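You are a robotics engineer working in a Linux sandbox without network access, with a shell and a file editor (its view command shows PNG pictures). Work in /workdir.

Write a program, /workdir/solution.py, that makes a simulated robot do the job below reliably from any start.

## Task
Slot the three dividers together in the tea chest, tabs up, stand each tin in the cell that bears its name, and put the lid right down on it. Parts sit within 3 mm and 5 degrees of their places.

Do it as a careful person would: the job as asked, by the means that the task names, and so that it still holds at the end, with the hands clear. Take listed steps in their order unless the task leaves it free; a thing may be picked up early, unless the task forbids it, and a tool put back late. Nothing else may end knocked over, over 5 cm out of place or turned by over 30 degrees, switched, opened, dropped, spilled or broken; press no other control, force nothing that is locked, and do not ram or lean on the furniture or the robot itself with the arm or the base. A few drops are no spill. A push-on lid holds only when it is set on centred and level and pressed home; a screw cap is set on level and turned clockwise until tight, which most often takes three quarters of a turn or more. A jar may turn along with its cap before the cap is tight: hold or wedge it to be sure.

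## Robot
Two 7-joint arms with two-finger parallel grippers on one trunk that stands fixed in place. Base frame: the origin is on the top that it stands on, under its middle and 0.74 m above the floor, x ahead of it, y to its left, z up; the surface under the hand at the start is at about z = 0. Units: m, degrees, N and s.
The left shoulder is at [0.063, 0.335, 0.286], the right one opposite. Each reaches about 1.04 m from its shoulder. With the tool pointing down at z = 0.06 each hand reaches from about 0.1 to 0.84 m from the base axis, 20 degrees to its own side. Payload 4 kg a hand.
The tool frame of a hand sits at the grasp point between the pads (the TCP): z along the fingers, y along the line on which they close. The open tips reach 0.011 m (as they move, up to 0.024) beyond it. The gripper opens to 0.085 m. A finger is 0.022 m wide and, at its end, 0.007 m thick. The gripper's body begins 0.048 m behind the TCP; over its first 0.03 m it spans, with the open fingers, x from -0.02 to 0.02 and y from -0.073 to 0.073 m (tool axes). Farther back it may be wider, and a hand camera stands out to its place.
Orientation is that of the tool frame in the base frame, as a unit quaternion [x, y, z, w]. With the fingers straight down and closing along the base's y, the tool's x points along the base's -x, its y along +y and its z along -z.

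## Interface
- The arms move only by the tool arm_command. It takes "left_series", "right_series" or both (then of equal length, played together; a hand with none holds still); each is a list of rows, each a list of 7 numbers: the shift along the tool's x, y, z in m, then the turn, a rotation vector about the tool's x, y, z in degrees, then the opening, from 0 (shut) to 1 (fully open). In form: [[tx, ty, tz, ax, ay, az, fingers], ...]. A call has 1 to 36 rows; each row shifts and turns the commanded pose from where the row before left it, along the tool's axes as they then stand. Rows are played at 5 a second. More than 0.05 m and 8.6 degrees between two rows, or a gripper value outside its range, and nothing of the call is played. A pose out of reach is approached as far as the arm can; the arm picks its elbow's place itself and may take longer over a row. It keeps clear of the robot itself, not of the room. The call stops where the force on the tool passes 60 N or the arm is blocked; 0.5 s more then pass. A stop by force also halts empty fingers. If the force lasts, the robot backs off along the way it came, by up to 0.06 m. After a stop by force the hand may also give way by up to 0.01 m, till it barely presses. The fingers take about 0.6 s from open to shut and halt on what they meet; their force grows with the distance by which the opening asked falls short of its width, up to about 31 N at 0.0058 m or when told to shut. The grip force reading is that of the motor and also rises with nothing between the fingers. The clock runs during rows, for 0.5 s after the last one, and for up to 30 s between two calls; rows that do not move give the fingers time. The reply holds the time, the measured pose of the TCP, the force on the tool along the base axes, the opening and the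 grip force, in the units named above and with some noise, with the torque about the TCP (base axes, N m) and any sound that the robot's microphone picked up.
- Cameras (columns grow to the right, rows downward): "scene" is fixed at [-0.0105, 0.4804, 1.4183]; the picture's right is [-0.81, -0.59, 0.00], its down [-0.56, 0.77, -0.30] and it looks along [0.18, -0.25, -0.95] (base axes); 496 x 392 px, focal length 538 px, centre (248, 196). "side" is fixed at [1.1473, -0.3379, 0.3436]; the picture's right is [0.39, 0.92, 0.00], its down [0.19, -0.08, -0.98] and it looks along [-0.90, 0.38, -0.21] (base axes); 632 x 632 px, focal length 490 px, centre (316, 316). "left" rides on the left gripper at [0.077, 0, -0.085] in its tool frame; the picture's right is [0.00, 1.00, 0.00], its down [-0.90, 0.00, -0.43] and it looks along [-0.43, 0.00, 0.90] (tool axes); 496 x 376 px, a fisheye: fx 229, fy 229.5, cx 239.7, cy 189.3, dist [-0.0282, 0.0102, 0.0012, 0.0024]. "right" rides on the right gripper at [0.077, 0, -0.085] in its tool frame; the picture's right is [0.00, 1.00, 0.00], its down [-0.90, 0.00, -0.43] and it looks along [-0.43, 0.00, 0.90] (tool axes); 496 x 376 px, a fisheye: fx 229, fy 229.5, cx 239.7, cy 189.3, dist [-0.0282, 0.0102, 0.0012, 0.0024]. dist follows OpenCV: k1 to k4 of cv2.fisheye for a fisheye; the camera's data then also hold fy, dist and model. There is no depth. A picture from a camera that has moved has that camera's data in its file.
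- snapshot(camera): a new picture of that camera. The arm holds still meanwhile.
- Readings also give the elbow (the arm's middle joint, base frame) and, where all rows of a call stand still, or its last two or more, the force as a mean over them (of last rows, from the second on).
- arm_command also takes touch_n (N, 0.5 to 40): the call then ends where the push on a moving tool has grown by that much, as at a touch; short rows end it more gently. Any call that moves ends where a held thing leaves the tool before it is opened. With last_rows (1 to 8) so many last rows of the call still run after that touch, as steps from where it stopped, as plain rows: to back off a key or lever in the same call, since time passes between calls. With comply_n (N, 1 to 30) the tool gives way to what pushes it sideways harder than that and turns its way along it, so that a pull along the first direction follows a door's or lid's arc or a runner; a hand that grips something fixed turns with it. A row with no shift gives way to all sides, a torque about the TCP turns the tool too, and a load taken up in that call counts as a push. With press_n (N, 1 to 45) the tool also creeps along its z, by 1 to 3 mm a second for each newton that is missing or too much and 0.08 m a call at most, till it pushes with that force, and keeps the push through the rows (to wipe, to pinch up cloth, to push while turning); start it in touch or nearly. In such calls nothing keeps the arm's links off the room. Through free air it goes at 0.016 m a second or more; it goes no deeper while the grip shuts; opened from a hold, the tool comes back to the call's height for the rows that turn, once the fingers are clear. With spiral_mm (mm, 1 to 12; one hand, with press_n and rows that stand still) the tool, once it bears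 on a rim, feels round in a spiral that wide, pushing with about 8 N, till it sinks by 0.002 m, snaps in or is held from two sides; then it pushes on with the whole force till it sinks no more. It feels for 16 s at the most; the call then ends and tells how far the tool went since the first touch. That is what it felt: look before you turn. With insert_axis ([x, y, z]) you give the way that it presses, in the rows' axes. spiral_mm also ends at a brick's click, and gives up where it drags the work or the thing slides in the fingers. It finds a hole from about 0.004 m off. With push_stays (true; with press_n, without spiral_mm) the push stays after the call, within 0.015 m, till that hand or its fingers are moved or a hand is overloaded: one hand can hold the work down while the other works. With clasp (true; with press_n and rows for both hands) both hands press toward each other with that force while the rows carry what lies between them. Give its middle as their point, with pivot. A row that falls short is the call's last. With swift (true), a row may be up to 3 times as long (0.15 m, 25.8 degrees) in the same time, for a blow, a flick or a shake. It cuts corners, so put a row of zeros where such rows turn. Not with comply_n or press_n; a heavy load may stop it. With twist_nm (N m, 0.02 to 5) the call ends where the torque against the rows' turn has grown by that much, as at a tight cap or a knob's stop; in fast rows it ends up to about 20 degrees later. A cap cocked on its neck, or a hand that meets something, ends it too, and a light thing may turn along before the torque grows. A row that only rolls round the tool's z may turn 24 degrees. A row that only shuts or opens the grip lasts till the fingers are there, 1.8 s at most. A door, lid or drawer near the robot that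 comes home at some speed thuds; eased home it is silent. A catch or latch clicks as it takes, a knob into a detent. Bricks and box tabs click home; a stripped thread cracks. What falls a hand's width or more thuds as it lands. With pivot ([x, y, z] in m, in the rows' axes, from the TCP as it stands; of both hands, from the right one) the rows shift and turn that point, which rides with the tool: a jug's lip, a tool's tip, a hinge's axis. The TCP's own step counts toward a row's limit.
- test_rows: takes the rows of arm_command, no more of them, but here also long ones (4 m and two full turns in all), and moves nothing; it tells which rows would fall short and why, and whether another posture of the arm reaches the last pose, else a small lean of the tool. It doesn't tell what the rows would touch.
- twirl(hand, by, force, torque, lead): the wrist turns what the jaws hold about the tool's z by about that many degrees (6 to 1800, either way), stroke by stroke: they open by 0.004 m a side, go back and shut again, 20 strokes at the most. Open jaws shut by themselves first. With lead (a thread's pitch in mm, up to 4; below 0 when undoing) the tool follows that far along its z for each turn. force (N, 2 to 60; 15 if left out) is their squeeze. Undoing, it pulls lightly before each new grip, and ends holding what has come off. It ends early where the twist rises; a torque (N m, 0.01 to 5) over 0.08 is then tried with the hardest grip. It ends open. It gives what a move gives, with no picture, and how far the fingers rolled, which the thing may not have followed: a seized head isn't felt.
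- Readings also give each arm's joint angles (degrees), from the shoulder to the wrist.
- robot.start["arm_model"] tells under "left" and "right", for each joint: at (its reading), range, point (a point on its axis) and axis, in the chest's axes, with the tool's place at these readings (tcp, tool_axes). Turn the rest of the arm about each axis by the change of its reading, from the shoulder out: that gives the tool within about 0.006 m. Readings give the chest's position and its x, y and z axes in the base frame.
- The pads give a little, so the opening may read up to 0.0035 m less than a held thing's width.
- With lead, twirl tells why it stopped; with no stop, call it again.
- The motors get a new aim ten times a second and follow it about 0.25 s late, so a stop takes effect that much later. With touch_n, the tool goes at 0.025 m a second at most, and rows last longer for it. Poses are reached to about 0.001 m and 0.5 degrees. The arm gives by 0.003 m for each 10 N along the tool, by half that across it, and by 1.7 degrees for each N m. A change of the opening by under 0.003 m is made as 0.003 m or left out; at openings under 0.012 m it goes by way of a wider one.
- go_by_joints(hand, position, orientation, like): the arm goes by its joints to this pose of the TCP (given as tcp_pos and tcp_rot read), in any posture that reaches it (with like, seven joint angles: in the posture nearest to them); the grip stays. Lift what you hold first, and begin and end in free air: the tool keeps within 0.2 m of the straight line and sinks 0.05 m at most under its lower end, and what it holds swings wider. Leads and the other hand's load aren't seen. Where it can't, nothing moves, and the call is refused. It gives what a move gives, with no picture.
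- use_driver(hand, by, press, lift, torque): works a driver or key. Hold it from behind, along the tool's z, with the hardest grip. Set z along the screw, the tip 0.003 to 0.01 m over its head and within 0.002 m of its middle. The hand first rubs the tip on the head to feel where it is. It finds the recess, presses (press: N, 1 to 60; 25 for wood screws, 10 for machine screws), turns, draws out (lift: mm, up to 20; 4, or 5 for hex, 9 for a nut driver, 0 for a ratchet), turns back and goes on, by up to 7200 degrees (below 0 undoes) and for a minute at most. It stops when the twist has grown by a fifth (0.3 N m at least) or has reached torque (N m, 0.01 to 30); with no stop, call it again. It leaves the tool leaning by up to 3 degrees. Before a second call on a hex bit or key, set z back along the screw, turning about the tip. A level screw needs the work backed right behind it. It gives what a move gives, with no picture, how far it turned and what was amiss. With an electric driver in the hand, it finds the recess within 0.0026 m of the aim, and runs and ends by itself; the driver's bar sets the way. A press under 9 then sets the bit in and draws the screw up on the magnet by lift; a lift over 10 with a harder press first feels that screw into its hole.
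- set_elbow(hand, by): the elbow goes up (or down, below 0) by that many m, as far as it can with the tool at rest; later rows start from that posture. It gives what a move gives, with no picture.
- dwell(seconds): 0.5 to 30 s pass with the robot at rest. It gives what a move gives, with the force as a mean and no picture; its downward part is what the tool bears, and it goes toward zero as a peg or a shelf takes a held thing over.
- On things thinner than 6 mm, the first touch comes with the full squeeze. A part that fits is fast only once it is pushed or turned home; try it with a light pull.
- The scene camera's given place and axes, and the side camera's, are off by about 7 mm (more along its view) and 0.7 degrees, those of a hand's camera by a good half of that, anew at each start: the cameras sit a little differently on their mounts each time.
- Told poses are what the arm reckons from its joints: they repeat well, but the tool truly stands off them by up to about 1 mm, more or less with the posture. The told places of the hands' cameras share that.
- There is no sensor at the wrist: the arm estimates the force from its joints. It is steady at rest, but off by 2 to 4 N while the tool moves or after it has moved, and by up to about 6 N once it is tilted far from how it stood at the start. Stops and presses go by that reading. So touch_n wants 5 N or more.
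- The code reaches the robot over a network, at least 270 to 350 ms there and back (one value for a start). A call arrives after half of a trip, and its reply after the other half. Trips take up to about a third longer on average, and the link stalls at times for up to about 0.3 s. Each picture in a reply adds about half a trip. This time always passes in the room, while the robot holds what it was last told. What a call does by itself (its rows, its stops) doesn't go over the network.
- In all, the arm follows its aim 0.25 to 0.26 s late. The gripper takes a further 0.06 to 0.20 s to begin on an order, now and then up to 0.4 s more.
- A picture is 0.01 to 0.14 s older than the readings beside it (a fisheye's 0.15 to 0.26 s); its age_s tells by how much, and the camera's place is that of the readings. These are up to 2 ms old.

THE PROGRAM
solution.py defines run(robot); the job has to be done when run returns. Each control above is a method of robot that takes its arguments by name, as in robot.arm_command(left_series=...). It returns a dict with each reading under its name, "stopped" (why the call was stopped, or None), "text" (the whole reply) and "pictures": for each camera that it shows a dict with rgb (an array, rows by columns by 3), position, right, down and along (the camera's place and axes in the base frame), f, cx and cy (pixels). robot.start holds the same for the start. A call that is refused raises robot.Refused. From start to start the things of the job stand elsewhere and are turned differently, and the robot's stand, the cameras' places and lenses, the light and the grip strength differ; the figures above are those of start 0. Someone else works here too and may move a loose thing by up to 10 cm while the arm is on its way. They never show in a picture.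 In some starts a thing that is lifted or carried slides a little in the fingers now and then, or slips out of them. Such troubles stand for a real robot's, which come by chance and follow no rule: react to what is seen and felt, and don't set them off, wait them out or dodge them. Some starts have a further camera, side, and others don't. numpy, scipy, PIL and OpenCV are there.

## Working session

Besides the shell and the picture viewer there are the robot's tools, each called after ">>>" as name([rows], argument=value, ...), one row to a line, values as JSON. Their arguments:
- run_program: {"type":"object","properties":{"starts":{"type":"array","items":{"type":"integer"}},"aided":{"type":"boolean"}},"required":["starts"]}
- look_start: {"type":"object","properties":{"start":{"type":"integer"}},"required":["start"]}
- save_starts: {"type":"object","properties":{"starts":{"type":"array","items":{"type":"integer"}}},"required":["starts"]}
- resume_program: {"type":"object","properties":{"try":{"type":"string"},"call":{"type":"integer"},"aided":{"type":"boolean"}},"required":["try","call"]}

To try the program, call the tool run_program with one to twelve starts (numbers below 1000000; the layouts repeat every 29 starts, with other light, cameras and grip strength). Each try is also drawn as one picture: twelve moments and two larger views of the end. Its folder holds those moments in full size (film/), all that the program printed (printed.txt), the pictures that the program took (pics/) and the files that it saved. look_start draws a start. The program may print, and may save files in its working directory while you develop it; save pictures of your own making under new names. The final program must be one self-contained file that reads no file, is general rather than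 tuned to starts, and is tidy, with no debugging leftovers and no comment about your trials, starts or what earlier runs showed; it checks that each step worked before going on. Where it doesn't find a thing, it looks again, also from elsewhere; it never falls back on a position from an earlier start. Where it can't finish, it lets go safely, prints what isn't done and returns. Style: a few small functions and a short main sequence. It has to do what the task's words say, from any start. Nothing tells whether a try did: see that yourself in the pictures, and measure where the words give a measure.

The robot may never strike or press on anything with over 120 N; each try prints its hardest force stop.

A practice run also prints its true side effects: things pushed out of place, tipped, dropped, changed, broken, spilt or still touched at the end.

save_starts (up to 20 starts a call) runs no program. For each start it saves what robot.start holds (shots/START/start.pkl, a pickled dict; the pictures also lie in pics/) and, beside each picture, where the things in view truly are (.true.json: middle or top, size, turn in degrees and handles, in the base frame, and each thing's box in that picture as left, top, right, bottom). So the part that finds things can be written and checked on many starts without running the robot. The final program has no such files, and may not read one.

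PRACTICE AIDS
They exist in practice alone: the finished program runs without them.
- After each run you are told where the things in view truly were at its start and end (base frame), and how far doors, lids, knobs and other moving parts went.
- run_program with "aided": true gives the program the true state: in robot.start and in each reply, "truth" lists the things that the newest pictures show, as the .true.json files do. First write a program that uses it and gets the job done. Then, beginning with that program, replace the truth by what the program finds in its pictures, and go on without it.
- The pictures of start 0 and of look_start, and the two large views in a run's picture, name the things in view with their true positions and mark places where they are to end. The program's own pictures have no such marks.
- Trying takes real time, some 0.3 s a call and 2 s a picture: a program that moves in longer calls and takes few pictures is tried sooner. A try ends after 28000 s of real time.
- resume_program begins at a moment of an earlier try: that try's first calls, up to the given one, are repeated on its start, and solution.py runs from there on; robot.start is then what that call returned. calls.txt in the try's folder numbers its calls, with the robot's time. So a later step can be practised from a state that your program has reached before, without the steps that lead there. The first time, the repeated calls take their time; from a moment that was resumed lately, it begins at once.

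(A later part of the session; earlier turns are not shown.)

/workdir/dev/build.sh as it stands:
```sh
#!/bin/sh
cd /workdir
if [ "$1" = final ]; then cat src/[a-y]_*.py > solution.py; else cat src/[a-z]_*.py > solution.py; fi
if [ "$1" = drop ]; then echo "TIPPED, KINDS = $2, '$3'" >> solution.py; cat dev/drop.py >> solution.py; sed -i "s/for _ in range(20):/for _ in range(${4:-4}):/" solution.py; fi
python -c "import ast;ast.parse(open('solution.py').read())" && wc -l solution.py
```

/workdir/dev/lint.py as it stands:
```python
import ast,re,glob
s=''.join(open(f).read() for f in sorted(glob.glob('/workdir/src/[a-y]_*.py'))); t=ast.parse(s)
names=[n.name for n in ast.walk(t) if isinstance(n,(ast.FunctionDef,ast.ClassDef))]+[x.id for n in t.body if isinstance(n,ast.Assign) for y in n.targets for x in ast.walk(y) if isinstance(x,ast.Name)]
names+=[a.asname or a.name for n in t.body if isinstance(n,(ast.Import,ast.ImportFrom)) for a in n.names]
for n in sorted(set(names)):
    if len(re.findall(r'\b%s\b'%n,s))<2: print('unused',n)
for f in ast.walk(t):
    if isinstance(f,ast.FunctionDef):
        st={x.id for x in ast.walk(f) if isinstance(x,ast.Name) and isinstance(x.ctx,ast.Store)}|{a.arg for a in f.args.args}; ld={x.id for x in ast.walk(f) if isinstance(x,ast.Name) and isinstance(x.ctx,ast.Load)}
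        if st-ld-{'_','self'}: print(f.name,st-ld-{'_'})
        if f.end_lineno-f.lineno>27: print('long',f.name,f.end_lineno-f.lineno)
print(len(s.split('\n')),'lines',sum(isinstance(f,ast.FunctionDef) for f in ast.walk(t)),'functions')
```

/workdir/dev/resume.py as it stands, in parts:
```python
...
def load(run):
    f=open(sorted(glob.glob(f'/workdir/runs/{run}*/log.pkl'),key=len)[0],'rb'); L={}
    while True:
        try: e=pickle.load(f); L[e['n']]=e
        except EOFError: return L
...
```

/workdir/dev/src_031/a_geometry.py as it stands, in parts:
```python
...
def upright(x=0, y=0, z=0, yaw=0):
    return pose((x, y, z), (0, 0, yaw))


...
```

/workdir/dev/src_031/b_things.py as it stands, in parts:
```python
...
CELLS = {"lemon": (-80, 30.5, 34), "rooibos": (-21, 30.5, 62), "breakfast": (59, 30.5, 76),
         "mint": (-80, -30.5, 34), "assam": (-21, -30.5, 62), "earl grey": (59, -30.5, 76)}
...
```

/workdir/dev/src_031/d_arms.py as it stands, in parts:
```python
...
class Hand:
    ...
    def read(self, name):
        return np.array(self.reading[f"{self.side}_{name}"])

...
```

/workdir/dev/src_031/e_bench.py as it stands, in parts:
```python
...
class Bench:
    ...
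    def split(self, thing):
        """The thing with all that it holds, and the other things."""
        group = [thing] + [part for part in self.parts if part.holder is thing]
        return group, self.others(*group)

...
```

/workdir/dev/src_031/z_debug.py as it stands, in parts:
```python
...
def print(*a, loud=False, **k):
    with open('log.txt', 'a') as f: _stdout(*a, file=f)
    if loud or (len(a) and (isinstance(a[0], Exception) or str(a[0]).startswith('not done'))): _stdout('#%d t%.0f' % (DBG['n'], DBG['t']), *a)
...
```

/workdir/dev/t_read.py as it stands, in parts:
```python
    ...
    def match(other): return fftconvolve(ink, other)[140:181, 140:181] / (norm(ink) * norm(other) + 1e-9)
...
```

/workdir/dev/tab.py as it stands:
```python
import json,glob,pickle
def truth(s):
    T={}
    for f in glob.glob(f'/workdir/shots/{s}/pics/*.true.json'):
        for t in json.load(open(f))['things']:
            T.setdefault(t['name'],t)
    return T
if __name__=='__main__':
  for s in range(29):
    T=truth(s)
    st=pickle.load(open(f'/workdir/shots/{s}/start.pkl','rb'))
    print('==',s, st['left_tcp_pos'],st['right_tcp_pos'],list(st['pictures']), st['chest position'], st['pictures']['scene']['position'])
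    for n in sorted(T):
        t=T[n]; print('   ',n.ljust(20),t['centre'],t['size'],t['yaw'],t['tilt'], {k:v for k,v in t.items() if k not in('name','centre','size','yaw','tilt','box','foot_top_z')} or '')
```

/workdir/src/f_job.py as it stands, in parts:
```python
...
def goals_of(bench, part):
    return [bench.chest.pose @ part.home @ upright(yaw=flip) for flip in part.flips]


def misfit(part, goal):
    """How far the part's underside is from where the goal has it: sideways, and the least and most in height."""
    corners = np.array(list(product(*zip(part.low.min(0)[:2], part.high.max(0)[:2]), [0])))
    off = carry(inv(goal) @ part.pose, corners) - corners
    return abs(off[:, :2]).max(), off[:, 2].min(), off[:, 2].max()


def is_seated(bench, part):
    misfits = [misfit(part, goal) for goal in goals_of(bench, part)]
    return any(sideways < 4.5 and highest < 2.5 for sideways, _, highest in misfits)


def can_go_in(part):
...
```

```bash
cd /workdir && for f in 021_start101 021_start96 023_start110; do echo == $f; grep -n -B8 -A12 'is_seated .*divider False' runs/$f/log.txt | cut -c1-250; done; echo == 020_start87;  grep -n -B6 -A10 'is_seated .*tin False' runs/020_start87/log.txt | cut -c1-250
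```

```text
== 021_start101
121-#76 t265 R arm 7 [ 459.5 -256.   105.7] F [0.2, -0.1, 0.5] w4.7 q [  4  29 -10 111   7  40 -10]  
122-    pick_up done (4.1s)
123-#77 t270 R arm 23 [330.9  19.8 129.2] F [1.1, 0.1, 1.2] w4.7 q [ 33  35 -30 100  21  53   6]  
124-#78 snap right
125-    measure chest 0.91 [339.1   -4.07   0.06  -0.36   0.07 167.77] true [341.  -4.] z0 yaw 168.0 tilt 0 (0.8s)
126-    sameness 0.75 (0.2s)
127-#79 t279 R arm 31 [330.7  19.8  70.8] F [1.4, 0.1, 1.7] w4.7 q [ 35  39 -26 105  25  41   2] {'touch_n': 6} 
128-#80 t282 R arm 19 [330.7  19.8  69.7] F [1.5, -0.3, 2.0] w4.7 q [ 35  39 -26 105  26  41   2] {'touch_n': 6} !! stopped in row 9 (right hand): the force on the tool changed by as much as was asked; the commanded pose now lies on the row's line, a
129:    is_seated middle tab divider False [ 0.17 -0.15  3.97 -0.14 -0.18  0.  ] true [326.  -1.] z10 yaw -102.0 tilt 2 (0.0s)
130-#81 t284 R arm 9 [329.9  19.5 131.1] F [1.2, 0.3, -0.7] w4.7 q [ 32  33 -30 102  21  50   6]  
131-#82 snap right
132-    measure chest 0.91 [339.33  -3.55  -0.13  -0.52   0.25 167.7 ] true [341.  -3.] z0 yaw 168.0 tilt 0 (0.7s)
133-#83 t292 L arm 26 [508.5 -14.6 162.3] F [-1.2, 1.0, -1.2] w85.3 q [  30   58   12   47  -30   99 -120]  
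134-#84 snap left
135-    measure chest 0.80 [339.79  -4.6    0.28   0.03   0.19 167.5 ] true [341.  -3.] z0 yaw 168.0 tilt 0 (0.7s)
136-    measure_load middle tab divider 0.88 in hand [ 0.93  0.34 -1.51  0.09 -2.25 -0.21] true [326.  -1.] z71 yaw -102.0 tilt 3 (0.6s)
137-#85 t296 R arm 6 [330.9  22.2 130.1] F [0.2, 0.2, 1.1] w4.7 q [ 35  36 -29  97  22  57   6] {'touch_n': 8} 
138-#86 snap right
139-    measure chest 0.90 [339.29  -3.2    0.14  -0.35   0.3  167.69] true [341.  -3.] z0 yaw 168.0 tilt 0 (0.9s)
140-#87 snap left
141-    measure chest 0.80 [339.79  -4.64   0.24   0.02   0.16 167.5 ] true [341.  -3.] z0 yaw 168.0 tilt 0 (1.0s)
== 021_start96
58-#41 t152 L arm 7 [360.  169.  106.1] F [-0.6, 0.0, 2.5] w4.8 q [ 16  24 -16 122  12  35 -18]  
59-    pick_up done (6.3s)
60-#42 t157 L arm 19 [306.3  -4.  128.7] F [-1.0, 0.3, 2.0] w4.8 q [ 34  29 -27 110  18  43 -10]  
61-#43 snap left
62-    measure chest 0.94 [ 269.81  -58.18    0.13    0.1    -0.27 -151.02] true [270. -57.] z0 yaw -151.0 tilt 0 (0.7s)
63-    sameness 0.72 (0.2s)
64-#44 t166 L arm 31 [306.9  -5.1  69.8] F [-1.3, 2.1, 2.9] w4.8 q [ 36  36 -24 111  24  37 -14] {'touch_n': 6} 
65-#45 t168 L arm 18 [306.9  -5.   68.7] F [-2.1, 1.4, 5.2] w4.8 q [ 36  36 -24 111  24  37 -14] {'touch_n': 6} !! stopped in row 9 (left hand): the force on the tool changed by as much as was asked; the commanded pose now lies on the row's line, as 
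66:    is_seated twin tab divider False [ 0.04  0.33  3.97  0.22 -0.14  0.16] true [320. -28.] z10 yaw -61.0 tilt 2 (0.0s)
67-#46 t171 L arm 9 [307.3  -5.8 129.7] F [-0.4, -0.7, 0.0] w4.8 q [ 33  30 -28 107  19  47 -10]  
68-#47 snap left
69-    measure chest 0.95 [ 269.3   -57.54   -0.33    0.07   -0.3  -150.73] true [269. -56.] z0 yaw -151.0 tilt 0 (0.7s)
70-#48 t177 R arm 20 [503.3 -67.2 164.7] F [-0.3, -4.6, -1.5] w85.2 q [ 19  60 -23  44   9 106  57]  
71-#49 snap right
72-    measure chest 0.88 [ 267.61  -55.67    0.08   -0.08   -0.03 -151.41] true [269. -56.] z0 yaw -151.0 tilt 0 (0.5s)
73-    measure_load twin tab divider 0.92 in hand [ 0.07 -0.25 -1.13 -0.26  2.6   0.18] true [320. -29.] z70 yaw -61.0 tilt 2 (1.1s)
74-#50 t181 L arm 5 [306.1  -3.9 130. ] F [-2.3, -0.6, 2.1] w4.8 q [ 32  28 -28 112  19  40 -10] {'touch_n': 8} 
75-#51 snap left
76-    measure chest 0.94 [ 269.52  -57.72   -0.12    0.1    -0.41 -150.74] true [269. -56.] z0 yaw -151.0 tilt 0 (0.7s)
77-#52 snap right
78-    measure chest 0.92 [ 267.58  -55.65    0.38   -0.21   -0.05 -151.4 ] true [269. -56.] z0 yaw -151.0 tilt 0 (0.5s)
== 023_start110
303-#212 snap right
304-    measure chest 0.97 [364.42 -39.09   0.18   0.02  -0.   175.32] true [364. -39.] z0 yaw 175.0 tilt 0 (0.5s)
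305-#213 t811 L arm 14 [308.2 135.5 159.5] F [-1.3, 1.3, -1.1] w85.1 q [-20  17 -34 134 -38  34  14]  
306-#214 snap left
307-    measure chest 0.89 [364.76 -38.4   -0.1   -0.02  -0.1  175.47] true [364. -39.] z0 yaw 175.0 tilt 0 (0.6s)
308-    measure_load long divider 0.90 in hand [-1.53  0.08 -4.29  0.02  2.53 -0.26] true [365. -37.] z64 yaw 175.0 tilt 2 (0.6s)
309-#215 t820 R arm 30 [376.8 -40.4  75.8] F [-1.2, 1.8, 2.6] w5.0 q [ 35  34 -18 114  34  33  97] {'touch_n': 6} 
310-#216 t823 R arm 19 [377.3 -40.   73.3] F [-1.1, 2.2, 1.9] w5.0 q [ 34  34 -18 114  33  33  98] {'touch_n': 6} !! stopped in row 10 (right hand): the force on the tool changed by as much as was asked; the commanded pose now lies on the row's line,
311:    is_seated long divider False [ 0.16 -0.77  2.65 -0.32 -0.59  0.03] true [363. -39.] z10 yaw 175.0 tilt 0 (0.0s)
312-#217 t825 R arm 9 [376.3 -40.  135.9] F [-0.7, 0.8, 0.2] w5.0 q [ 30  27 -24 110  28  42 104]  
313-#218 snap right
314-    measure chest 0.97 [364.5  -39.35   0.09   0.04   0.   175.28] true [364. -39.] z0 yaw 175.0 tilt 0 (0.5s)
315-#219 snap left
316-    measure chest 0.91 [364.81 -38.38  -0.04  -0.09  -0.07 175.49] true [364. -39.] z0 yaw 175.0 tilt 0 (0.6s)
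317-    measure_load long divider 0.96 in hand [-2.95 -0.3  -6.22 -0.57  3.26 -0.13] true [363. -39.] z72 yaw 175.0 tilt 0 (0.6s)
318-#220 t835 R arm 30 [377.1 -40.3  77.7] F [0.8, 1.4, 1.8] w5.0 q [ 33  34 -20 114  33  33  99] {'touch_n': 6} 
319-#221 t839 R arm 19 [376.9 -40.1  73. ] F [-0.4, 1.8, 1.6] w5.0 q [ 33  34 -19 114  34  32  98] {'touch_n': 6} !! stopped in row 14 (right hand): the force on the tool changed by as much as was asked; the commanded pose now lies on the row's line,
320-    is_seated long divider True [ 0.08 -0.2   0.27 -0.    0.11 -0.  ] true [363. -39.] z10 yaw 175.0 tilt 0 (0.0s)
321-    set_in done (3.7s)
322-#222 t841 R arm 2 [377.  -40.1  73. ] F [0.0, 2.0, 1.3] w13.9 q [ 33  34 -19 114  34  32  98]  
323-#223 t843 R arm 8 [377.6 -40.5 128.3] F [-1.3, 0.4, 0.0] w13.9 q [ 29  28 -24 110  28  41 104]  
== 020_start87
295-#184 t631 R arm 17 [ 450. -114.  180.] F [0.1, 0.3, 1.4] w85.3 q [ 10  47 -20  70  -1  90  47]  
296-#185 snap right
297-    measure chest 0.86 [265.96  62.8   -1.     0.14   0.31  85.84] true [267.  61.] z0 yaw 86.0 tilt 0 (0.8s)
298-    measure_load mint tin 0.66 in hand [-1.52  0.58  2.79  2.55 -0.19  2.11] true [293. -21.] z92 yaw 85.0 tilt 0 (0.6s)
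299-#186 t639 L arm 28 [291.6 -24.3  87.6] F [0.8, -0.3, -2.4] w15.5 q [60 43 -4 90 11 66 12] {'touch_n': 6} 
300-#187 t642 L arm 18 [291.8 -24.5  85.9] F [1.3, -0.9, -0.4] w15.5 q [60 43 -4 90 11 66 12] {'touch_n': 6} !! stopped in row 9 (left hand): the force on the tool changed by as much as was asked; the commanded pose now lies on the row's line, as far
301:    is_seated mint tin False [-0.84 -1.14  3.81 -0.21  0.04  0.05] true [292. -19.] z10 yaw 83.0 tilt 2 (0.0s)
302-#188 t644 L arm 10 [291.1 -24.5 163.2] F [1.1, -0.4, -1.8] w15.5 q [60 37 -4 86 11 76 13]  
303-#189 snap left
304-    measure chest 0.95 [265.92  61.35  -0.69  -0.09   0.16  86.  ] true [267.  61.] z0 yaw 86.0 tilt 0 (0.7s)
305-#190 snap right
306-    measure chest 0.85 [265.94  62.7   -0.96   0.15   0.3   85.85] true [267.  61.] z0 yaw 86.0 tilt 0 (0.6s)
307-    measure_load mint tin 0.48 in hand [-7.78 -0.07 -2.98  1.09  7.43  0.94] true [292. -19.] z87 yaw 83.0 tilt 2 (0.4s)
308-#191 t649 L arm 7 [291.7 -20.7 171.9] F [0.9, -1.0, -2.2] w15.5 q [56 32 -6 92  8 69 15] {'touch_n': 8} 
309-#192 snap left
310-    measure chest 0.89 [266.1   61.47  -0.4   -0.06   0.14  85.97] true [267.  61.] z0 yaw 86.0 tilt 0 (0.8s)
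311-#193 snap right
```

```bash
cd /workdir && cat dev/resume.py; cat > /tmp/drift.py <<'EOF'
exec(open('/workdir/dev/lib.py').read())
import re,os
P=lambda t: upright(t['centre'][0]*1e3,t['centre'][1]*1e3,0,t['yaw'])
rows=[]
for f in sorted(glob.glob('runs/02[0-9]*/log.pkl')):
    try: L=load(os.path.dirname(f))
    except Exception as e:
        try: L=load(f)
        except Exception as e2: print(f,e2); continue
    txt=open(f[:-3]+'txt').read(); slips=len(re.findall(r'TROUBLE.*slipped',txt))
    T={}; H={}
    for n,e in sorted(L.items()):
        now={t['name']:t for t in e['truth'] or []}
        if 'tea chest' not in now: continue
        for name,(x,y,_) in CELLS.items():
            k=name+' tin'
            if k in now and e['things'][k][0]=='chest':
                own=any(h[3]==k for h in e['hands'].values())
                H.setdefault(k,[]).append((n,*((inv(P(now['tea chest']))@P(now[k]))[:2,3]-(x,y)),e['things'][k][1].copy()))
    for k,h in H.items():
        last=h[-1][3]; h=[r for r in h if np.allclose(r[3],last)]
        v=np.array([r[1:3] for r in h]); d=norm(v-v[0],axis=1).max()
        rows.append((f,k,slips,d,norm(v[-1]),v[0],v[-1]))
A=np.array([(r[2],r[3],r[4]) for r in rows])
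for m,name in (A[:,0]==0,'no slip'),(A[:,0]>0,'slips'):
    print(name,m.sum(),'drift pct',np.percentile(A[m,1],(50,90,99,100)),'end pct',np.percentile(A[m,2],(50,90,99,100)))
for r in rows:
    if r[3]>1.9 or r[4]>2.3: print(r)
EOF
python /tmp/drift.py
```

```text
"""resume.py RUN N EXPERIMENT.py : practice build that restores the bench as it was just before snapshot N"""
import sys,pickle,base64,glob
def load(run):
    f=open(sorted(glob.glob(f'/workdir/runs/{run}*/log.pkl'),key=len)[0],'rb'); L={}
    while True:
        try: e=pickle.load(f); L[e['n']]=e
        except EOFError: return L
if __name__=='__main__':
    e=load(sys.argv[1])[int(sys.argv[2])]
    st=dict(extra=e.get('extra'),things=e['things'],hands=e['hands'],model=pickle.load(open('/workdir/shots/0/start.pkl','rb'))['arm_model'],n=e['n']-1)
    src=''.join(open(f).read() for f in sorted(glob.glob('/workdir/src/[a-z]_*.py')))
    src+=f'''
import base64
_ST=pickle.loads(base64.b64decode({base64.b64encode(pickle.dumps(st))!r}))
def _restore(robot):
    robot.start=dict(_ST['hands']['left'][4],**robot.start); robot.start['arm_model']=_ST['model']; DBG['n']=_ST['n']
    b=Bench(robot); by={{t.name:t for t in (b.chest,b.stand,*b.parts)}}; by.update({{h.side:h for h in b.hands}})
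    for n,(h,l) in _ST['things'].items(): by[n].holder=by.get(h); by[n].local=l
    for h in b.hands:
        h.pose,h.mount,w,load,h.reading=_ST['hands'][h.side]; h.load=by.get(load); h.opening=0 if load else min(85,w); h.calibrated=True
        if load:
            g=_ST['extra']['grips'][h.side] if _ST['extra'] else (inv(h.load.local),w)
            h.grip=min([*h.load.grips,*h.load.rough_grips],key=lambda k:abs(k.tool-g[0]).sum()+abs(k.width-g[1]))
    for n,v in (_ST['extra'] or dict(lost={{}}))['lost'].items(): by[n].lost_at=v
    return b,by
def _run(robot):
    experiment(*_restore(robot))
'''+open(sys.argv[3]).read()
    open('/workdir/solution.py','w').write(src); print('resume at call',e['n']-1)
runs/020_start77/log.pkl list index out of range
runs/020_start87/log.pkl list index out of range
runs/020_start88/log.pkl list index out of range
runs/020_start89/log.pkl list index out of range
runs/021_start100/log.pkl list index out of range
runs/021_start101/log.pkl list index out of range
runs/021_start90/log.pkl list index out of range
runs/021_start91/log.pkl list index out of range
runs/021_start92/log.pkl list index out of range
runs/021_start93/log.pkl list index out of range
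runs/021_start94/log.pkl list index out of range
runs/021_start95/log.pkl list index out of range
runs/021_start96/log.pkl list index out of range
runs/021_start97/log.pkl list index out of range
runs/021_start98/log.pkl list index out of range
runs/021_start99/log.pkl list index out of range
runs/022_start102/log.pkl list index out of range
runs/022_start103/log.pkl list index out of range
runs/022_start104/log.pkl list index out of range
runs/022_start105/log.pkl list index out of range
runs/023_start106/log.pkl list index out of range
runs/023_start107/log.pkl list index out of range
runs/023_start108/log.pkl list index out of range
runs/023_start109/log.pkl list index out of range
runs/023_start110/log.pkl list index out of range
runs/023_start111/log.pkl list index out of range
runs/026_start114/log.pkl list index out of range
runs/026_start115/log.pkl list index out of range
runs/026_start120/log.pkl list index out of range
runs/029_start124/log.pkl list index out of range
runs/029_start125/log.pkl list index out of range
runs/029_start126/log.pkl list index out of range
runs/029_start127/log.pkl list index out of range
runs/029_start128/log.pkl list index out of range
runs/029_start129/log.pkl list index out of range
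runs/029_start130/log.pkl list index out of range
runs/029_start131/log.pkl list index out of range
runs/029_start132/log.pkl list index out of range
runs/029_start133/log.pkl list index out of range
runs/029_start134/log.pkl list index out of range
runs/029_start135/log.pkl list index out of rangeTraceback (most recent call last):
  File "/tmp/drift.py", line 25, in <module>
    for m,name in (A[:,0]==0,'no slip'),(A[:,0]>0,'slips'):
                   ~^^^^^
IndexError: too many indices for array: array is 1-dimensional, but 2 were indexed
```

```bash
cd /workdir && sed -i "s|try: L=load(os.path.dirname(f))|try: L=load(os.path.basename(os.path.dirname(f)))|; s|runs/02\[0-9\]\*/log.pkl|runs/0[12][0-9]*/log.pkl|" /tmp/drift.py && python /tmp/drift.py 2>&1 | cut -c1-220 | tail -50
```

```text
no slip 258 drift pct [0.   1.   1.   1.41] end pct [1.19 1.99 2.71 3.54]
slips 163 drift pct [0.   1.   1.16 1.53] end pct [0.98 1.74 2.39 3.07]
('runs/011_start0/log.pkl', 'breakfast tin', 1, np.float64(0.0), np.float64(2.3101280247801927), array([ 0.18, -2.3 ]), array([ 0.18, -2.3 ]))
('runs/012_start0/log.pkl', 'mint tin', 11, np.float64(0.0), np.float64(3.0676261937675413), array([-1.41, -2.72]), array([-1.41, -2.72]))
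('runs/016_start60/log.pkl', 'breakfast tin', 4, np.float64(0.9999999999999861), np.float64(2.5272943334016875), array([-2.68, -0.95]), array([-2.53,  0.04]))
('runs/016_start64/log.pkl', 'breakfast tin', 0, np.float64(0.0), np.float64(2.898270753597383), array([-1.48, -2.49]), array([-1.48, -2.49]))
('runs/016_start64/log.pkl', 'assam tin', 0, np.float64(0.0), np.float64(3.225992129512472), array([-1.42, -2.9 ]), array([-1.42, -2.9 ]))
('runs/016_start64/log.pkl', 'earl grey tin', 0, np.float64(0.0), np.float64(2.533452724692194), array([ 0.58, -2.47]), array([ 0.58, -2.47]))
('runs/018_start71/log.pkl', 'rooibos tin', 0, np.float64(0.0), np.float64(2.3175105635887445), array([ 1.34, -1.89]), array([ 1.34, -1.89]))
('runs/018_start72/log.pkl', 'rooibos tin', 0, np.float64(0.0), np.float64(2.3406792912518184), array([-0.33, -2.32]), array([-0.33, -2.32]))
('runs/019_start78/log.pkl', 'assam tin', 0, np.float64(0.0), np.float64(2.4064517869467026), array([1.04, 2.17]), array([1.04, 2.17]))
('runs/019_start79/log.pkl', 'mint tin', 0, np.float64(0.0), np.float64(2.4836271737144786), array([ 2.39, -0.66]), array([ 2.39, -0.66]))
('runs/021_start101/log.pkl', 'rooibos tin', 0, np.float64(0.0), np.float64(2.340866044860438), array([1.99, 1.24]), array([1.99, 1.24]))
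('runs/021_start90/log.pkl', 'rooibos tin', 0, np.float64(0.0), np.float64(2.454334575640781), array([-2.23, -1.02]), array([-2.23, -1.02]))
('runs/021_start96/log.pkl', 'mint tin', 0, np.float64(0.0), np.float64(3.5355734898548077), array([ 2.04, -2.89]), array([ 2.04, -2.89]))
('runs/026_start120/log.pkl', 'mint tin', 0, np.float64(0.0), np.float64(2.5512535401963334), array([-0.69,  2.46]), array([-0.69,  2.46]))
('runs/029_start126/log.pkl', 'breakfast tin', 0, np.float64(0.0), np.float64(2.566375024178497), array([-0.5 , -2.52]), array([-0.5 , -2.52]))
('runs/029_start131/log.pkl', 'earl grey tin', 0, np.float64(0.0), np.float64(2.325023859334782), array([2.13, 0.94]), array([2.13, 0.94]))
```

```bash
cd /workdir && python - <<'EOF'
import glob,re,numpy as np,collections
np.set_printoptions(precision=2,suppress=True)
D=collections.defaultdict(list); allr=[]
for f in sorted(glob.glob('runs/02[2369]*/log.txt')):
    for l in open(f):
        m=re.match(r'\s+read_name (.*?) tin (True|False) \[(.*?)\] (\S+) true \[(.*?)\] (\S+)',l)
        if m and m[2]=='True':
            e=np.array(m[3].split(),float); t=np.array(m[5].split(),float)
            if abs(t).max()<6: D[m[1]].append(e-t); allr.append((f,m[1],e,t,float(m[4]),float(m[6])))
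for k,v in D.items():
    v=np.array(v); print(k,len(v),'mean',v.mean(0),'sd',v.std(0),'max',np.linalg.norm(v,axis=1).max().round(2))
for r in allr:
    if np.linalg.norm(r[2]-r[3])>1.6: print(r)
y=np.array([(r[4],r[5]) for r in allr]); print('yaw err sd',(y[:,0]-y[:,1]).std(),abs(y[:,0]-y[:,1]).max())
EOF
```

```text
lemon 20 mean [-0.09 -0.14] sd [0.55 0.65] max 2.0
rooibos 28 mean [0.1 0.1] sd [0.59 0.52] max 1.76
breakfast 25 mean [0.07 0.19] sd [0.59 0.57] max 1.38
mint 25 mean [ 0.25 -0.04] sd [0.42 0.62] max 1.56
assam 24 mean [ 0.26 -0.01] sd [0.45 0.42] max 1.49
earl grey 25 mean [0.17 0.13] sd [0.52 0.59] max 1.46
('runs/026_start114/log.txt', 'lemon', array([ 0.4 , -0.95]), array([-0.27, -2.83]), -0.1, 0.0)
('runs/029_start131/log.txt', 'rooibos', array([2.07, 0.24]), array([0.36, 0.65]), 1.6, 3.0)
yaw err sd 0.6038149806769513 1.5
```

```bash
cd /workdir && python - <<'EOF'
p='src/f_job.py'; s=open(p).read()
old='''def is_seated(bench, part):
    misfits = [misfit(part, goal) for goal in goals_of(bench, part)]
    return any(sideways < 4.5 and highest < 2.5 for sideways, _, highest in misfits)
'''
new='''def is_seated(bench, part):
    """Whether the part is down in its home; a tin has play all round, and settles the last bit by itself."""
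    misfits, leeway = [misfit(part, goal) for goal in goals_of(bench, part)], 4.5 if part.kind == "tin" else 2.5
    return any(sideways < 4.5 and highest < leeway for sideways, _, highest in misfits)
'''
assert s.count(old)==1; open(p,'w').write(s.replace(old,new))
EOF
sh dev/build.sh final && python dev/lint.py; diff /tmp/final_031.py solution.py; cp -r src dev/src_033; md5sum solution.py
```

```text
1601 solution.py
unused run
long outline 28
long fit 33
long likely_places 29
long likely_poses 31
long install 28
1602 lines 159 functions
1342,1343c1342,1344
<     misfits = [misfit(part, goal) for goal in goals_of(bench, part)]
<     return any(sideways < 4.5 and highest < 2.5 for sideways, _, highest in misfits)
---
>     """Whether the part is down in its home; a tin has play all round, and settles the last bit by itself."""
>     misfits, leeway = [misfit(part, goal) for goal in goals_of(bench, part)], 4.5 if part.kind == "tin" else 2.5
>     return any(sideways < 4.5 and highest < leeway for sideways, _, highest in misfits)
7d821a849d8afda697d11eb1d6e58ae7  solution.py
```

>>> run_program(starts=[160,161,162,163,164,165,166,167,168,169,170,171])

```text
start 160: the program ran to its end; ended at 792 s after 245 calls; force stops 0; side effects: none; picture: runs/033_start160/film.png
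truly, at the start (base frame, m): tea chest middle [0.283, 0.018, 0.027], turned -18.0 degrees; mint tin middle [0.308, 0.409, 0.031], turned 102.0 degrees; assam tin middle [0.39, 0.314, 0.031], turned -172.0 degrees; earl grey tin middle [0.213, 0.227, 0.031], turned 4.0 degrees; lemon tin middle [0.515, 0.095, 0.031], turned -112.0 degrees; rooibos tin middle [0.198, 0.338, 0.031], turned 158.0 degrees; breakfast tin middle [0.452, 0.467, 0.031], turned 6.0 degrees; twin tab divider middle [0.259, -0.205, 0.035], turned -179.0 degrees; long divider middle [0.258, -0.16, 0.035], turned -179.0 degrees; middle tab divider middle [0.26, -0.25, 0.035], turned -179.0 degrees; tea chest lid middle [0.255, -0.417, 0.028], turned 82.0 degrees; divider stand middle [0.259, -0.205, 0.011], turned 91.0 degrees
truly, at the end (base frame, m): tea chest middle [0.283, 0.018, 0.027], turned -18.0 degrees; mint tin middle [0.198, 0.012, 0.041], turned -17.0 degrees; assam tin middle [0.254, -0.006, 0.041], turned 163.0 degrees; earl grey tin middle [0.331, -0.029, 0.041], turned 162.0 degrees; lemon tin middle [0.216, 0.071, 0.041], turned 162.0 degrees; rooibos tin middle [0.272, 0.054, 0.041], turned -16.0 degrees; breakfast tin middle [0.348, 0.028, 0.041], turned -18.0 degrees; twin tab divider middle [0.228, 0.035, 0.039], turned 72.0 degrees; long divider middle [0.283, 0.018, 0.039], turned -18.0 degrees; middle tab divider middle [0.298, 0.013, 0.039], turned 72.0 degrees; tea chest lid middle [0.284, 0.018, 0.074], turned 162.0 degrees; mug middle [0.06, -0.55, 0.048], turned -140.0 degrees; mug middle [0.06, 0.55, 0.048], turned -140.0 degrees; divider stand middle [0.259, -0.204, 0.011], turned 91.0 degrees
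the lid slipped out of the fingers

start 161: the program ran to its end; ended at 845 s after 282 calls; force stops 0; side effects: none; picture: runs/033_start161/film.png
truly, at the start (base frame, m): tea chest middle [0.299, 0.15, 0.027], turned -2.0 degrees; mint tin middle [0.533, -0.213, 0.031], turned -89.0 degrees; assam tin middle [0.143, -0.202, 0.031], turned -112.0 degrees; earl grey tin middle [0.499, 0.04, 0.031], turned -25.0 degrees; lemon tin middle [0.295, -0.039, 0.031], turned 11.0 degrees; rooibos tin middle [0.399, -0.135, 0.031], turned -108.0 degrees; breakfast tin middle [0.366, -0.325, 0.031], turned -140.0 degrees; twin tab divider middle [0.381, 0.383, 0.035], turned 6.0 degrees; long divider middle [0.386, 0.338, 0.035], turned 6.0 degrees; middle tab divider middle [0.376, 0.427, 0.035], turned 6.0 degrees; tea chest lid middle [0.322, 0.55, 0.028], turned -2.0 degrees; divider stand middle [0.381, 0.383, 0.011], turned -84.0 degrees; mug middle [0.59, 0.7, 0.048], turned 40.0 degrees
truly, at the end (base frame, m): tea chest middle [0.299, 0.15, 0.027], turned -2.0 degrees; mint tin middle [0.219, 0.123, 0.041], turned 178.0 degrees; assam tin middle [0.277, 0.12, 0.041], turned 178.0 degrees; earl grey tin middle [0.357, 0.117, 0.041], turned 178.0 degrees; lemon tin middle [0.22, 0.184, 0.041], turned -3.0 degrees; rooibos tin middle [0.278, 0.181, 0.041], turned 178.0 degrees; breakfast tin middle [0.359, 0.179, 0.041], turned -2.0 degrees; twin tab divider middle [0.241, 0.152, 0.039], turned -92.0 degrees; long divider middle [0.298, 0.15, 0.039], turned -2.0 degrees; middle tab divider middle [0.314, 0.149, 0.039], turned 88.0 degrees; tea chest lid middle [0.3, 0.15, 0.074], turned -2.0 degrees; divider stand middle [0.38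, 0.383, 0.011], turned -83.0 degrees; mug middle [0.59, -0.4, 0.048], turned 40.0 degrees; mug middle [0.59, 0.7, 0.048], turned 40.0 degrees
the long divider slipped out of the fingers

start 162: the program ran to its end; ended at 909 s after 287 calls; force stops 0; side effects: none; picture: runs/033_start162/film.png
truly, at the start (base frame, m): tea chest middle [0.227, -0.036, 0.027], turned -168.0 degrees; mint tin middle [0.277, 0.373, 0.031], turned 99.0 degrees; assam tin middle [0.329, 0.264, 0.031], turned -174.0 degrees; earl grey tin middle [0.174, 0.17, 0.031], turned -82.0 degrees; lemon tin middle [0.276, 0.095, 0.031], turned 79.0 degrees; rooibos tin middle [0.22, 0.266, 0.031], turned 145.0 degrees; breakfast tin middle [0.52, 0.409, 0.031], turned -14.0 degrees; twin tab divider middle [0.248, -0.253, 0.035], turned 152.0 degrees; long divider middle [0.269, -0.213, 0.035], turned 152.0 degrees; middle tab divider middle [0.227, -0.293, 0.035], turned 152.0 degrees; tea chest lid middle [0.294, -0.456, 0.028], turned -18.0 degrees; divider stand middle [0.248, -0.253, 0.011], turned 62.0 degrees
truly, at the end (base frame, m): tea chest middle [0.227, -0.036, 0.027], turned -168.0 degrees; mint tin middle [0.3, 0.008, 0.041], turned -169.0 degrees; assam tin middle [0.241, -0.001, 0.041], turned 11.0 degrees; earl grey tin middle [0.163, -0.018, 0.041], turned 12.0 degrees; lemon tin middle [0.311, -0.05, 0.041], turned 12.0 degrees; rooibos tin middle [0.253, -0.062, 0.041], turned -169.0 degrees; breakfast tin middle [0.175, -0.078, 0.041], turned 12.0 degrees; twin tab divider middle [0.284, -0.025, 0.039], turned 101.0 degrees; long divider middle [0.227, -0.037, 0.039], turned -169.0 degrees; middle tab divider middle [0.212, -0.04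, 0.039], turned -78.0 degrees; tea chest lid middle [0.228, -0.036, 0.074], turned 11.0 degrees; divider stand middle [0.248, -0.253, 0.011], turned 63.0 degrees; mug middle [0.01, 0.55, 0.048], turned -140.0 degrees; mug middle [0.01, -0.55, 0.048], turned -140.0 degrees
the twin tab divider slipped out of the fingers

start 163: the program ran to its end; ended at 733 s after 234 calls; force stops 0; side effects: none; picture: runs/033_start163/film.png
truly, at the start (base frame, m): tea chest middle [0.279, 0.001, 0.027], turned -176.0 degrees; mint tin middle [0.466, -0.46, 0.031], turned -152.0 degrees; assam tin middle [0.325, -0.348, 0.031], turned -76.0 degrees; earl grey tin middle [0.417, -0.249, 0.031], turned 72.0 degrees; lemon tin middle [0.253, -0.215, 0.031], turned -62.0 degrees; rooibos tin middle [0.47, -0.364, 0.031], turned 112.0 degrees; breakfast tin middle [0.246, -0.423, 0.031], turned -80.0 degrees; twin tab divider middle [0.35, 0.195, 0.035], turned 13.0 degrees; long divider middle [0.36, 0.151, 0.035], turned 13.0 degrees; middle tab divider middle [0.34, 0.239, 0.035], turned 13.0 degrees; tea chest lid middle [0.346, 0.369, 0.028], turned -5.0 degrees; divider stand middle [0.35, 0.195, 0.011], turned -77.0 degrees; mug middle [0.59, -0.6, 0.048], turned 40.0 degrees
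truly, at the end (base frame, m): tea chest middle [0.28, 0.001, 0.027], turned -176.0 degrees; mint tin middle [0.358, 0.037, 0.041], turned -176.0 degrees; assam tin middle [0.3, 0.033, 0.041], turned 4.0 degrees; earl grey tin middle [0.221, 0.028, 0.041], turned -176.0 degrees; lemon tin middle [0.362, -0.023, 0.041], turned 6.0 degrees; rooibos tin middle [0.304, -0.028, 0.041], turned -176.0 degrees; breakfast tin middle [0.224, -0.034, 0.041], turned 4.0 degrees; twin tab divider middle [0.338, 0.005, 0.039], turned -86.0 degrees; long divider middle [0.28, 0.001, 0.039], turned -176.0 degrees; middle tab divider middle [0.265, 0.0, 0.039], turned -86.0 degrees; tea chest lid middle [0.281, 0.001, 0.074], turned -176.0 degrees; mug middle [0.59, 0.5, 0.048], turned 40.0 degrees; mug middle [0.59, -0.6, 0.048], turned 40.0 degrees; divider stand middle [0.35, 0.196, 0.011], turned -77.0 degrees

start 164: the program ran to its end; ended at 910 s after 282 calls; force stops 0; side effects: none; picture: runs/033_start164/film.png
truly, at the start (base frame, m): tea chest middle [0.395, 0.004, 0.027], turned -170.0 degrees; mint tin middle [0.353, 0.396, 0.031], turned 90.0 degrees; assam tin middle [0.336, 0.27, 0.031], turned 74.0 degrees; earl grey tin middle [0.193, 0.25, 0.031], turned 76.0 degrees; lemon tin middle [0.396, 0.155, 0.031], turned -123.0 degrees; rooibos tin middle [0.22, 0.359, 0.031], turned 143.0 degrees; breakfast tin middle [0.44, 0.443, 0.031], turned -29.0 degrees; twin tab divider middle [0.23, -0.209, 0.035], turned -167.0 degrees; long divider middle [0.22, -0.165, 0.035], turned -167.0 degrees; middle tab divider middle [0.241, -0.253, 0.035], turned -167.0 degrees; tea chest lid middle [0.397, -0.449, 0.028], turned 146.0 degrees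; divider stand middle [0.23, -0.209, 0.011], turned 103.0 degrees
truly, at the end (base frame, m): tea chest middle [0.396, 0.004, 0.027], turned -170.0 degrees; mint tin middle [0.47, 0.047, 0.041], turned -169.0 degrees; assam tin middle [0.413, 0.037, 0.041], turned -170.0 degrees; earl grey tin middle [0.333, 0.024, 0.041], turned -170.0 degrees; lemon tin middle [0.48, -0.012, 0.041], turned 11.0 degrees; rooibos tin middle [0.424, -0.023, 0.041], turned -170.0 degrees; breakfast tin middle [0.345, -0.036, 0.041], turned 10.0 degrees; twin tab divider middle [0.453, 0.014, 0.039], turned 100.0 degrees; long divider middle [0.397, 0.003, 0.039], turned -170.0 degrees; middle tab divider middle [0.381, 0.001, 0.039], turned 100.0 degrees; tea chest lid middle [0.397, 0.004, 0.074], turned -170.0 degrees; mug middle [0.06, -0.55, 0.048], turned -140.0 degrees; mug middle [0.06, 0.55, 0.048], turned -140.0 degrees; divider stand middle [0.23, -0.209, 0.011], turned 103.0 degrees
the earl grey tin slipped out of the fingers

start 165: the program ran to its end; ended at 711 s after 232 calls; force stops 0; side effects: none; picture: runs/033_start165/film.png
truly, at the start (base frame, m): tea chest middle [0.329, -0.006, 0.027], turned 78.0 degrees; mint tin middle [0.409, 0.464, 0.031], turned 96.0 degrees; assam tin middle [0.375, 0.348, 0.031], turned 38.0 degrees; earl grey tin middle [0.116, 0.109, 0.031], turned -120.0 degrees; lemon tin middle [0.31, 0.262, 0.031], turned -119.0 degrees; rooibos tin middle [0.19, 0.242, 0.031], turned -162.0 degrees; breakfast tin middle [0.542, 0.291, 0.031], turned 31.0 degrees; twin tab divider middle [0.29, -0.213, 0.035], turned -177.0 degrees; long divider middle [0.287, -0.168, 0.035], turned -177.0 degrees;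 middle tab divider middle [0.292, -0.258, 0.035], turned -177.0 degrees; tea chest lid middle [0.35, -0.434, 0.028], turned 28.0 degrees; divider stand middle [0.29, -0.213, 0.011], turned 93.0 degrees
truly, at the end (base frame, m): tea chest middle [0.329, -0.006, 0.027], turned 78.0 degrees; mint tin middle [0.342, -0.09, 0.041], turned 79.0 degrees; assam tin middle [0.355, -0.033, 0.041], turned 79.0 degrees; earl grey tin middle [0.372, 0.045, 0.041], turned -102.0 degrees; lemon tin middle [0.282, -0.078, 0.041], turned -102.0 degrees; rooibos tin middle [0.297, -0.02, 0.041], turned -102.0 degrees; breakfast tin middle [0.313, 0.058, 0.041], turned 78.0 degrees; twin tab divider middle [0.317, -0.062, 0.039], turned 168.0 degrees; long divider middle [0.329, -0.007, 0.039], turned 77.0 degrees; middle tab divider middle [0.333, 0.008, 0.039], turned 168.0 degrees; tea chest lid middle [0.33, -0.006, 0.074], turned 78.0 degrees; mug middle [0.06, -0.55, 0.048], turned -140.0 degrees; divider stand middle [0.29, -0.213, 0.011], turned 93.0 degrees; mug middle [0.06, 0.55, 0.048], turned -140.0 degrees

start 166: the program ran to its end; ended at 912 s after 288 calls; force stops 0; side effects: none; picture: runs/033_start166/film.png
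truly, at the start (base frame, m): tea chest middle [0.268, 0.062, 0.027], turned -153.0 degrees; mint tin middle [0.231, -0.379, 0.031], turned 35.0 degrees; assam tin middle [0.252, -0.248, 0.031], turned -103.0 degrees; earl grey tin middle [0.373, -0.164, 0.031], turned -120.0 degrees; lemon tin middle [0.226, -0.135, 0.031], turned -137.0 degrees; rooibos tin middle [0.448, -0.326, 0.031], turned 2.0 degrees; breakfast tin middle [0.126, -0.229, 0.031], turned 81.0 degrees; twin tab divider middle [0.302, 0.286, 0.035], turned -2.0 degrees; long divider middle [0.301, 0.241, 0.035], turned -2.0 degrees; middle tab divider middle [0.304, 0.331, 0.035], turned -2.0 degrees; tea chest lid middle [0.49, 0.395, 0.028], turned 85.0 degrees; divider stand middle [0.302, 0.286, 0.011], turned -92.0 degrees; mug middle [0.59, 0.6, 0.048], turned 40.0 degrees
truly, at the end (base frame, m): tea chest middle [0.269, 0.062, 0.027], turned -153.0 degrees; mint tin middle [0.326, 0.126, 0.041], turned -153.0 degrees; assam tin middle [0.273, 0.098, 0.041], turned -153.0 degrees; earl grey tin middle [0.202, 0.061, 0.041], turned 27.0 degrees; lemon tin middle [0.353, 0.071, 0.041], turned 28.0 degrees; rooibos tin middle [0.302, 0.045, 0.041], turned -152.0 degrees; breakfast tin middle [0.231, 0.007, 0.041], turned 28.0 degrees; twin tab divider middle [0.32, 0.089, 0.039], turned -63.0 degrees; long divider middle [0.268, 0.062, 0.039], turned -153.0 degrees; middle tab divider middle [0.255, 0.054, 0.039], turned -62.0 degrees; tea chest lid middle [0.269, 0.062, 0.074], turned 27.0 degrees; mug middle [0.59, -0.5, 0.048], turned 40.0 degrees; mug middle [0.59, 0.6, 0.048], turned 40.0 degrees; divider stand middle [0.302, 0.286, 0.011], turned -92.0 degrees
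the earl grey tin slipped out of the fingers

start 167: the program ran to its end; ended at 754 s after 240 calls; force stops 0; side effects: none; picture: runs/033_start167/film.png
truly, at the start (base frame, m): tea chest middle [0.333, 0.043, 0.027], turned 92.0 degrees; mint tin middle [0.234, 0.477, 0.031], turned 119.0 degrees; assam tin middle [0.379, 0.318, 0.031], turned 11.0 degrees; earl grey tin middle [0.213, 0.224, 0.031], turned 132.0 degrees; lemon tin middle [0.456, 0.125, 0.031], turned 78.0 degrees; rooibos tin middle [0.222, 0.333, 0.031], turned -90.0 degrees; breakfast tin middle [0.392, 0.461, 0.031], turned 112.0 degrees; twin tab divider middle [0.422, -0.17, 0.035], turned -171.0 degrees; long divider middle [0.415, -0.126, 0.035], turned -171.0 degrees; middle tab divider middle [0.429, -0.215, 0.035], turned -171.0 degrees; tea chest lid middle [0.434, -0.398, 0.028], turned -63.0 degrees; divider stand middle [0.422, -0.17, 0.011], turned 99.0 degrees
truly, at the end (base frame, m): tea chest middle [0.333, 0.043, 0.027], turned 92.0 degrees; mint tin middle [0.366, -0.036, 0.041], turned -87.0 degrees; assam tin middle [0.364, 0.023, 0.041], turned 92.0 degrees; earl grey tin middle [0.361, 0.103, 0.041], turned 92.0 degrees; lemon tin middle [0.305, -0.038, 0.041], turned -87.0 degrees; rooibos tin middle [0.302, 0.022, 0.041], turned -88.0 degrees; breakfast tin middle [0.3, 0.1, 0.041], turned 92.0 degrees; twin tab divider middle [0.335, -0.014, 0.039], turned -178.0 degrees; long divider middle [0.332, 0.043, 0.039], turned 92.0 degrees; middle tab divider middle [0.332, 0.058, 0.039], turned -178.0 degrees; tea chest lid middle [0.333, 0.044, 0.074], turned -88.0 degrees; mug middle [0.06, -0.5, 0.048], turned -140.0 degrees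; mug middle [0.06, 0.6, 0.048], turned -140.0 degrees; divider stand middle [0.422, -0.17, 0.011], turned 99.0 degrees

start 168: the program ran to its end; ended at 794 s after 260 calls; force stops 0; side effects: none; picture: runs/033_start168/film.png
truly, at the start (base frame, m): tea chest middle [0.364, -0.039, 0.027], turned 176.0 degrees; mint tin middle [0.536, -0.404, 0.031], turned 8.0 degrees; assam tin middle [0.333, -0.272, 0.031], turned 169.0 degrees; earl grey tin middle [0.481, -0.208, 0.031], turned 55.0 degrees; lemon tin middle [0.208, -0.235, 0.031], turned 145.0 degrees; rooibos tin middle [0.304, -0.382, 0.031], turned -8.0 degrees; breakfast tin middle [0.192, -0.432, 0.031], turned 78.0 degrees; twin tab divider middle [0.326, 0.16, 0.035], turned -5.0 degrees; long divider middle [0.323, 0.115, 0.035], turned -5.0 degrees; middle tab divider middle [0.33, 0.205, 0.035], turned -5.0 degrees; tea chest lid middle [0.331, 0.374, 0.028], turned -101.0 degrees; divider stand middle [0.326, 0.16, 0.011], turned -95.0 degrees
truly, at the end (base frame, m): tea chest middle [0.364, -0.038, 0.027], turned 175.0 degrees; mint tin middle [0.447, -0.014, 0.041], turned 176.0 degrees; assam tin middle [0.388, -0.009, 0.041], turned 175.0 degrees; earl grey tin middle [0.307, -0.003, 0.041], turned 176.0 degrees; lemon tin middle [0.442, -0.075, 0.041], turned -4.0 degrees; rooibos tin middle [0.383, -0.07, 0.041], turned -5.0 degrees; breakfast tin middle [0.302, -0.063, 0.041], turned 175.0 degrees; twin tab divider middle [0.422, -0.042, 0.039], turned -95.0 degrees; long divider middle [0.364, -0.038, 0.039], turned 175.0 degrees; middle tab divider middle [0.349, -0.037, 0.039], turned -95.0 degrees; tea chest lid middle [0.365, -0.038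, 0.074], turned 175.0 degrees; mug middle [0.59, 0.5, 0.048], turned 40.0 degrees; mug middle [0.59, -0.6, 0.048], turned 40.0 degrees; divider stand middle [0.326, 0.161, 0.011], turned -94.0 degrees
the mint tin is not where it was

start 169: the program ran to its end; ended at 711 s after 231 calls; force stops 0; side effects: none; picture: runs/033_start169/film.png
truly, at the start (base frame, m): tea chest middle [0.307, -0.011, 0.027], turned 86.0 degrees; mint tin middle [0.162, 0.375, 0.031], turned 67.0 degrees; assam tin middle [0.409, 0.342, 0.031], turned 24.0 degrees; earl grey tin middle [0.164, 0.104, 0.031], turned 9.0 degrees; lemon tin middle [0.251, 0.194, 0.031], turned 142.0 degrees; rooibos tin middle [0.122, 0.201, 0.031], turned 0.0 degrees; breakfast tin middle [0.298, 0.429, 0.031], turned -40.0 degrees; twin tab divider middle [0.363, -0.211, 0.035], turned 180.0 degrees; long divider middle [0.363, -0.166, 0.035], turned 180.0 degrees; middle tab divider middle [0.363, -0.256, 0.035], turned 180.0 degrees; tea chest lid middle [0.407, -0.395, 0.028], turned -163.0 degrees; divider stand middle [0.363, -0.211, 0.011], turned 90.0 degrees
truly, at the end (base frame, m): tea chest middle [0.307, -0.011, 0.027], turned 86.0 degrees; mint tin middle [0.333, -0.092, 0.041], turned 86.0 degrees; assam tin middle [0.337, -0.034, 0.041], turned 86.0 degrees; earl grey tin middle [0.343, 0.045, 0.041], turned 86.0 degrees; lemon tin middle [0.271, -0.09, 0.041], turned 86.0 degrees; rooibos tin middle [0.275, -0.03, 0.041], turned 86.0 degrees; breakfast tin middle [0.281, 0.05, 0.041], turned -94.0 degrees; twin tab divider middle [0.303, -0.068, 0.039], turned 176.0 degrees; long divider middle [0.308, -0.011, 0.039], turned 86.0 degrees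; middle tab divider middle [0.309, 0.004, 0.039], turned 176.0 degrees; tea chest lid middle [0.308, -0.01, 0.074], turned -94.0 degrees; divider stand middle [0.363, -0.211, 0.011], turned 90.0 degrees; mug middle [0.06, -0.55, 0.048], turned -140.0 degrees; mug middle [0.06, 0.55, 0.048], turned -140.0 degrees

start 170: the program ran to its end; ended at 739 s after 243 calls; force stops 0; side effects: none; picture: runs/033_start170/film.png
truly, at the start (base frame, m): tea chest middle [0.387, 0.076, 0.027], turned -6.0 degrees; mint tin middle [0.371, 0.346, 0.031], turned -125.0 degrees; assam tin middle [0.279, 0.262, 0.031], turned 35.0 degrees; earl grey tin middle [0.151, 0.183, 0.031], turned 39.0 degrees; lemon tin middle [0.439, 0.23, 0.031], turned -11.0 degrees; rooibos tin middle [0.19, 0.392, 0.031], turned 33.0 degrees; breakfast tin middle [0.489, 0.533, 0.031], turned -138.0 degrees; twin tab divider middle [0.357, -0.169, 0.035], turned -158.0 degrees; long divider middle [0.34, -0.127, 0.035], turned -158.0 degrees; middle tab divider middle [0.373, -0.21, 0.035], turned -158.0 degrees; tea chest lid middle [0.377, -0.372, 0.028], turned -160.0 degrees; divider stand middle [0.357, -0.169, 0.011], turned 112.0 degrees
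truly, at the end (base frame, m): tea chest middle [0.387, 0.076, 0.027], turned -6.0 degrees; mint tin middle [0.304, 0.054, 0.041], turned 174.0 degrees; assam tin middle [0.363, 0.048, 0.041], turned 174.0 degrees; earl grey tin middle [0.442, 0.038, 0.041], turned -6.0 degrees; lemon tin middle [0.311, 0.114, 0.041], turned -6.0 degrees; rooibos tin middle [0.369, 0.108, 0.041], turned -6.0 degrees; breakfast tin middle [0.448, 0.099, 0.041], turned 174.0 degrees; twin tab divider middle [0.329, 0.082, 0.039], turned 84.0 degrees; long divider middle [0.386, 0.076, 0.039], turned -6.0 degrees; middle tab divider middle [0.402, 0.074, 0.039], turned 84.0 degrees; tea chest lid middle [0.387, 0.076, 0.074], turned -6.0 degrees; mug middle [0.06, -0.5, 0.048], turned -140.0 degrees; mug middle [0.06, 0.6, 0.048], turned -140.0 degrees; divider stand middle [0.356, -0.168, 0.011], turned 112.0 degrees

start 171: the program ran to its end; ended at 792 s after 245 calls; force stops 0; side effects: none; picture: runs/033_start171/film.png
truly, at the start (base frame, m): tea chest middle [0.313, 0.142, 0.027], turned -85.0 degrees; mint tin middle [0.526, -0.167, 0.031], turned 104.0 degrees; assam tin middle [0.272, -0.184, 0.031], turned -105.0 degrees; earl grey tin middle [0.549, 0.107, 0.031], turned -63.0 degrees; lemon tin middle [0.184, -0.021, 0.031], turned -3.0 degrees; rooibos tin middle [0.484, 0.001, 0.031], turned -94.0 degrees; breakfast tin middle [0.149, -0.232, 0.031], turned -116.0 degrees; twin tab divider middle [0.406, 0.385, 0.035], turned 1.0 degrees; long divider middle [0.407, 0.34, 0.035], turned 1.0 degrees; middle tab divider middle [0.405, 0.43, 0.035], turned 1.0 degrees; tea chest lid middle [0.288, 0.599, 0.028], turned -119.0 degrees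; divider stand middle [0.406, 0.385, 0.011], turned -89.0 degrees; mug middle [0.59, 0.7, 0.048], turned 40.0 degrees
truly, at the end (base frame, m): tea chest middle [0.313, 0.141, 0.027], turned -85.0 degrees; mint tin middle [0.276, 0.219, 0.041], turned -85.0 degrees; assam tin middle [0.281, 0.158, 0.041], turned 95.0 degrees; earl grey tin middle [0.287, 0.079, 0.041], turned 95.0 degrees; lemon tin middle [0.337, 0.223, 0.041], turned -85.0 degrees; rooibos tin middle [0.342, 0.164, 0.041], turned 95.0 degrees; breakfast tin middle [0.348, 0.084, 0.041], turned 95.0 degrees; twin tab divider middle [0.308, 0.198, 0.039], turned 5.0 degrees; long divider middle [0.313, 0.141, 0.039], turned -85.0 degrees; middle tab divider middle [0.315, 0.125, 0.039], turned 5.0 degrees; tea chest lid middle [0.314, 0.141, 0.074], turned 95.0 degrees; divider stand middle [0.406, 0.385, 0.011], turned -89.0 degrees; mug middle [0.59, -0.4, 0.048], turned 40.0 degrees; mug middle [0.59, 0.7, 0.048], turned 40.0 degrees
```

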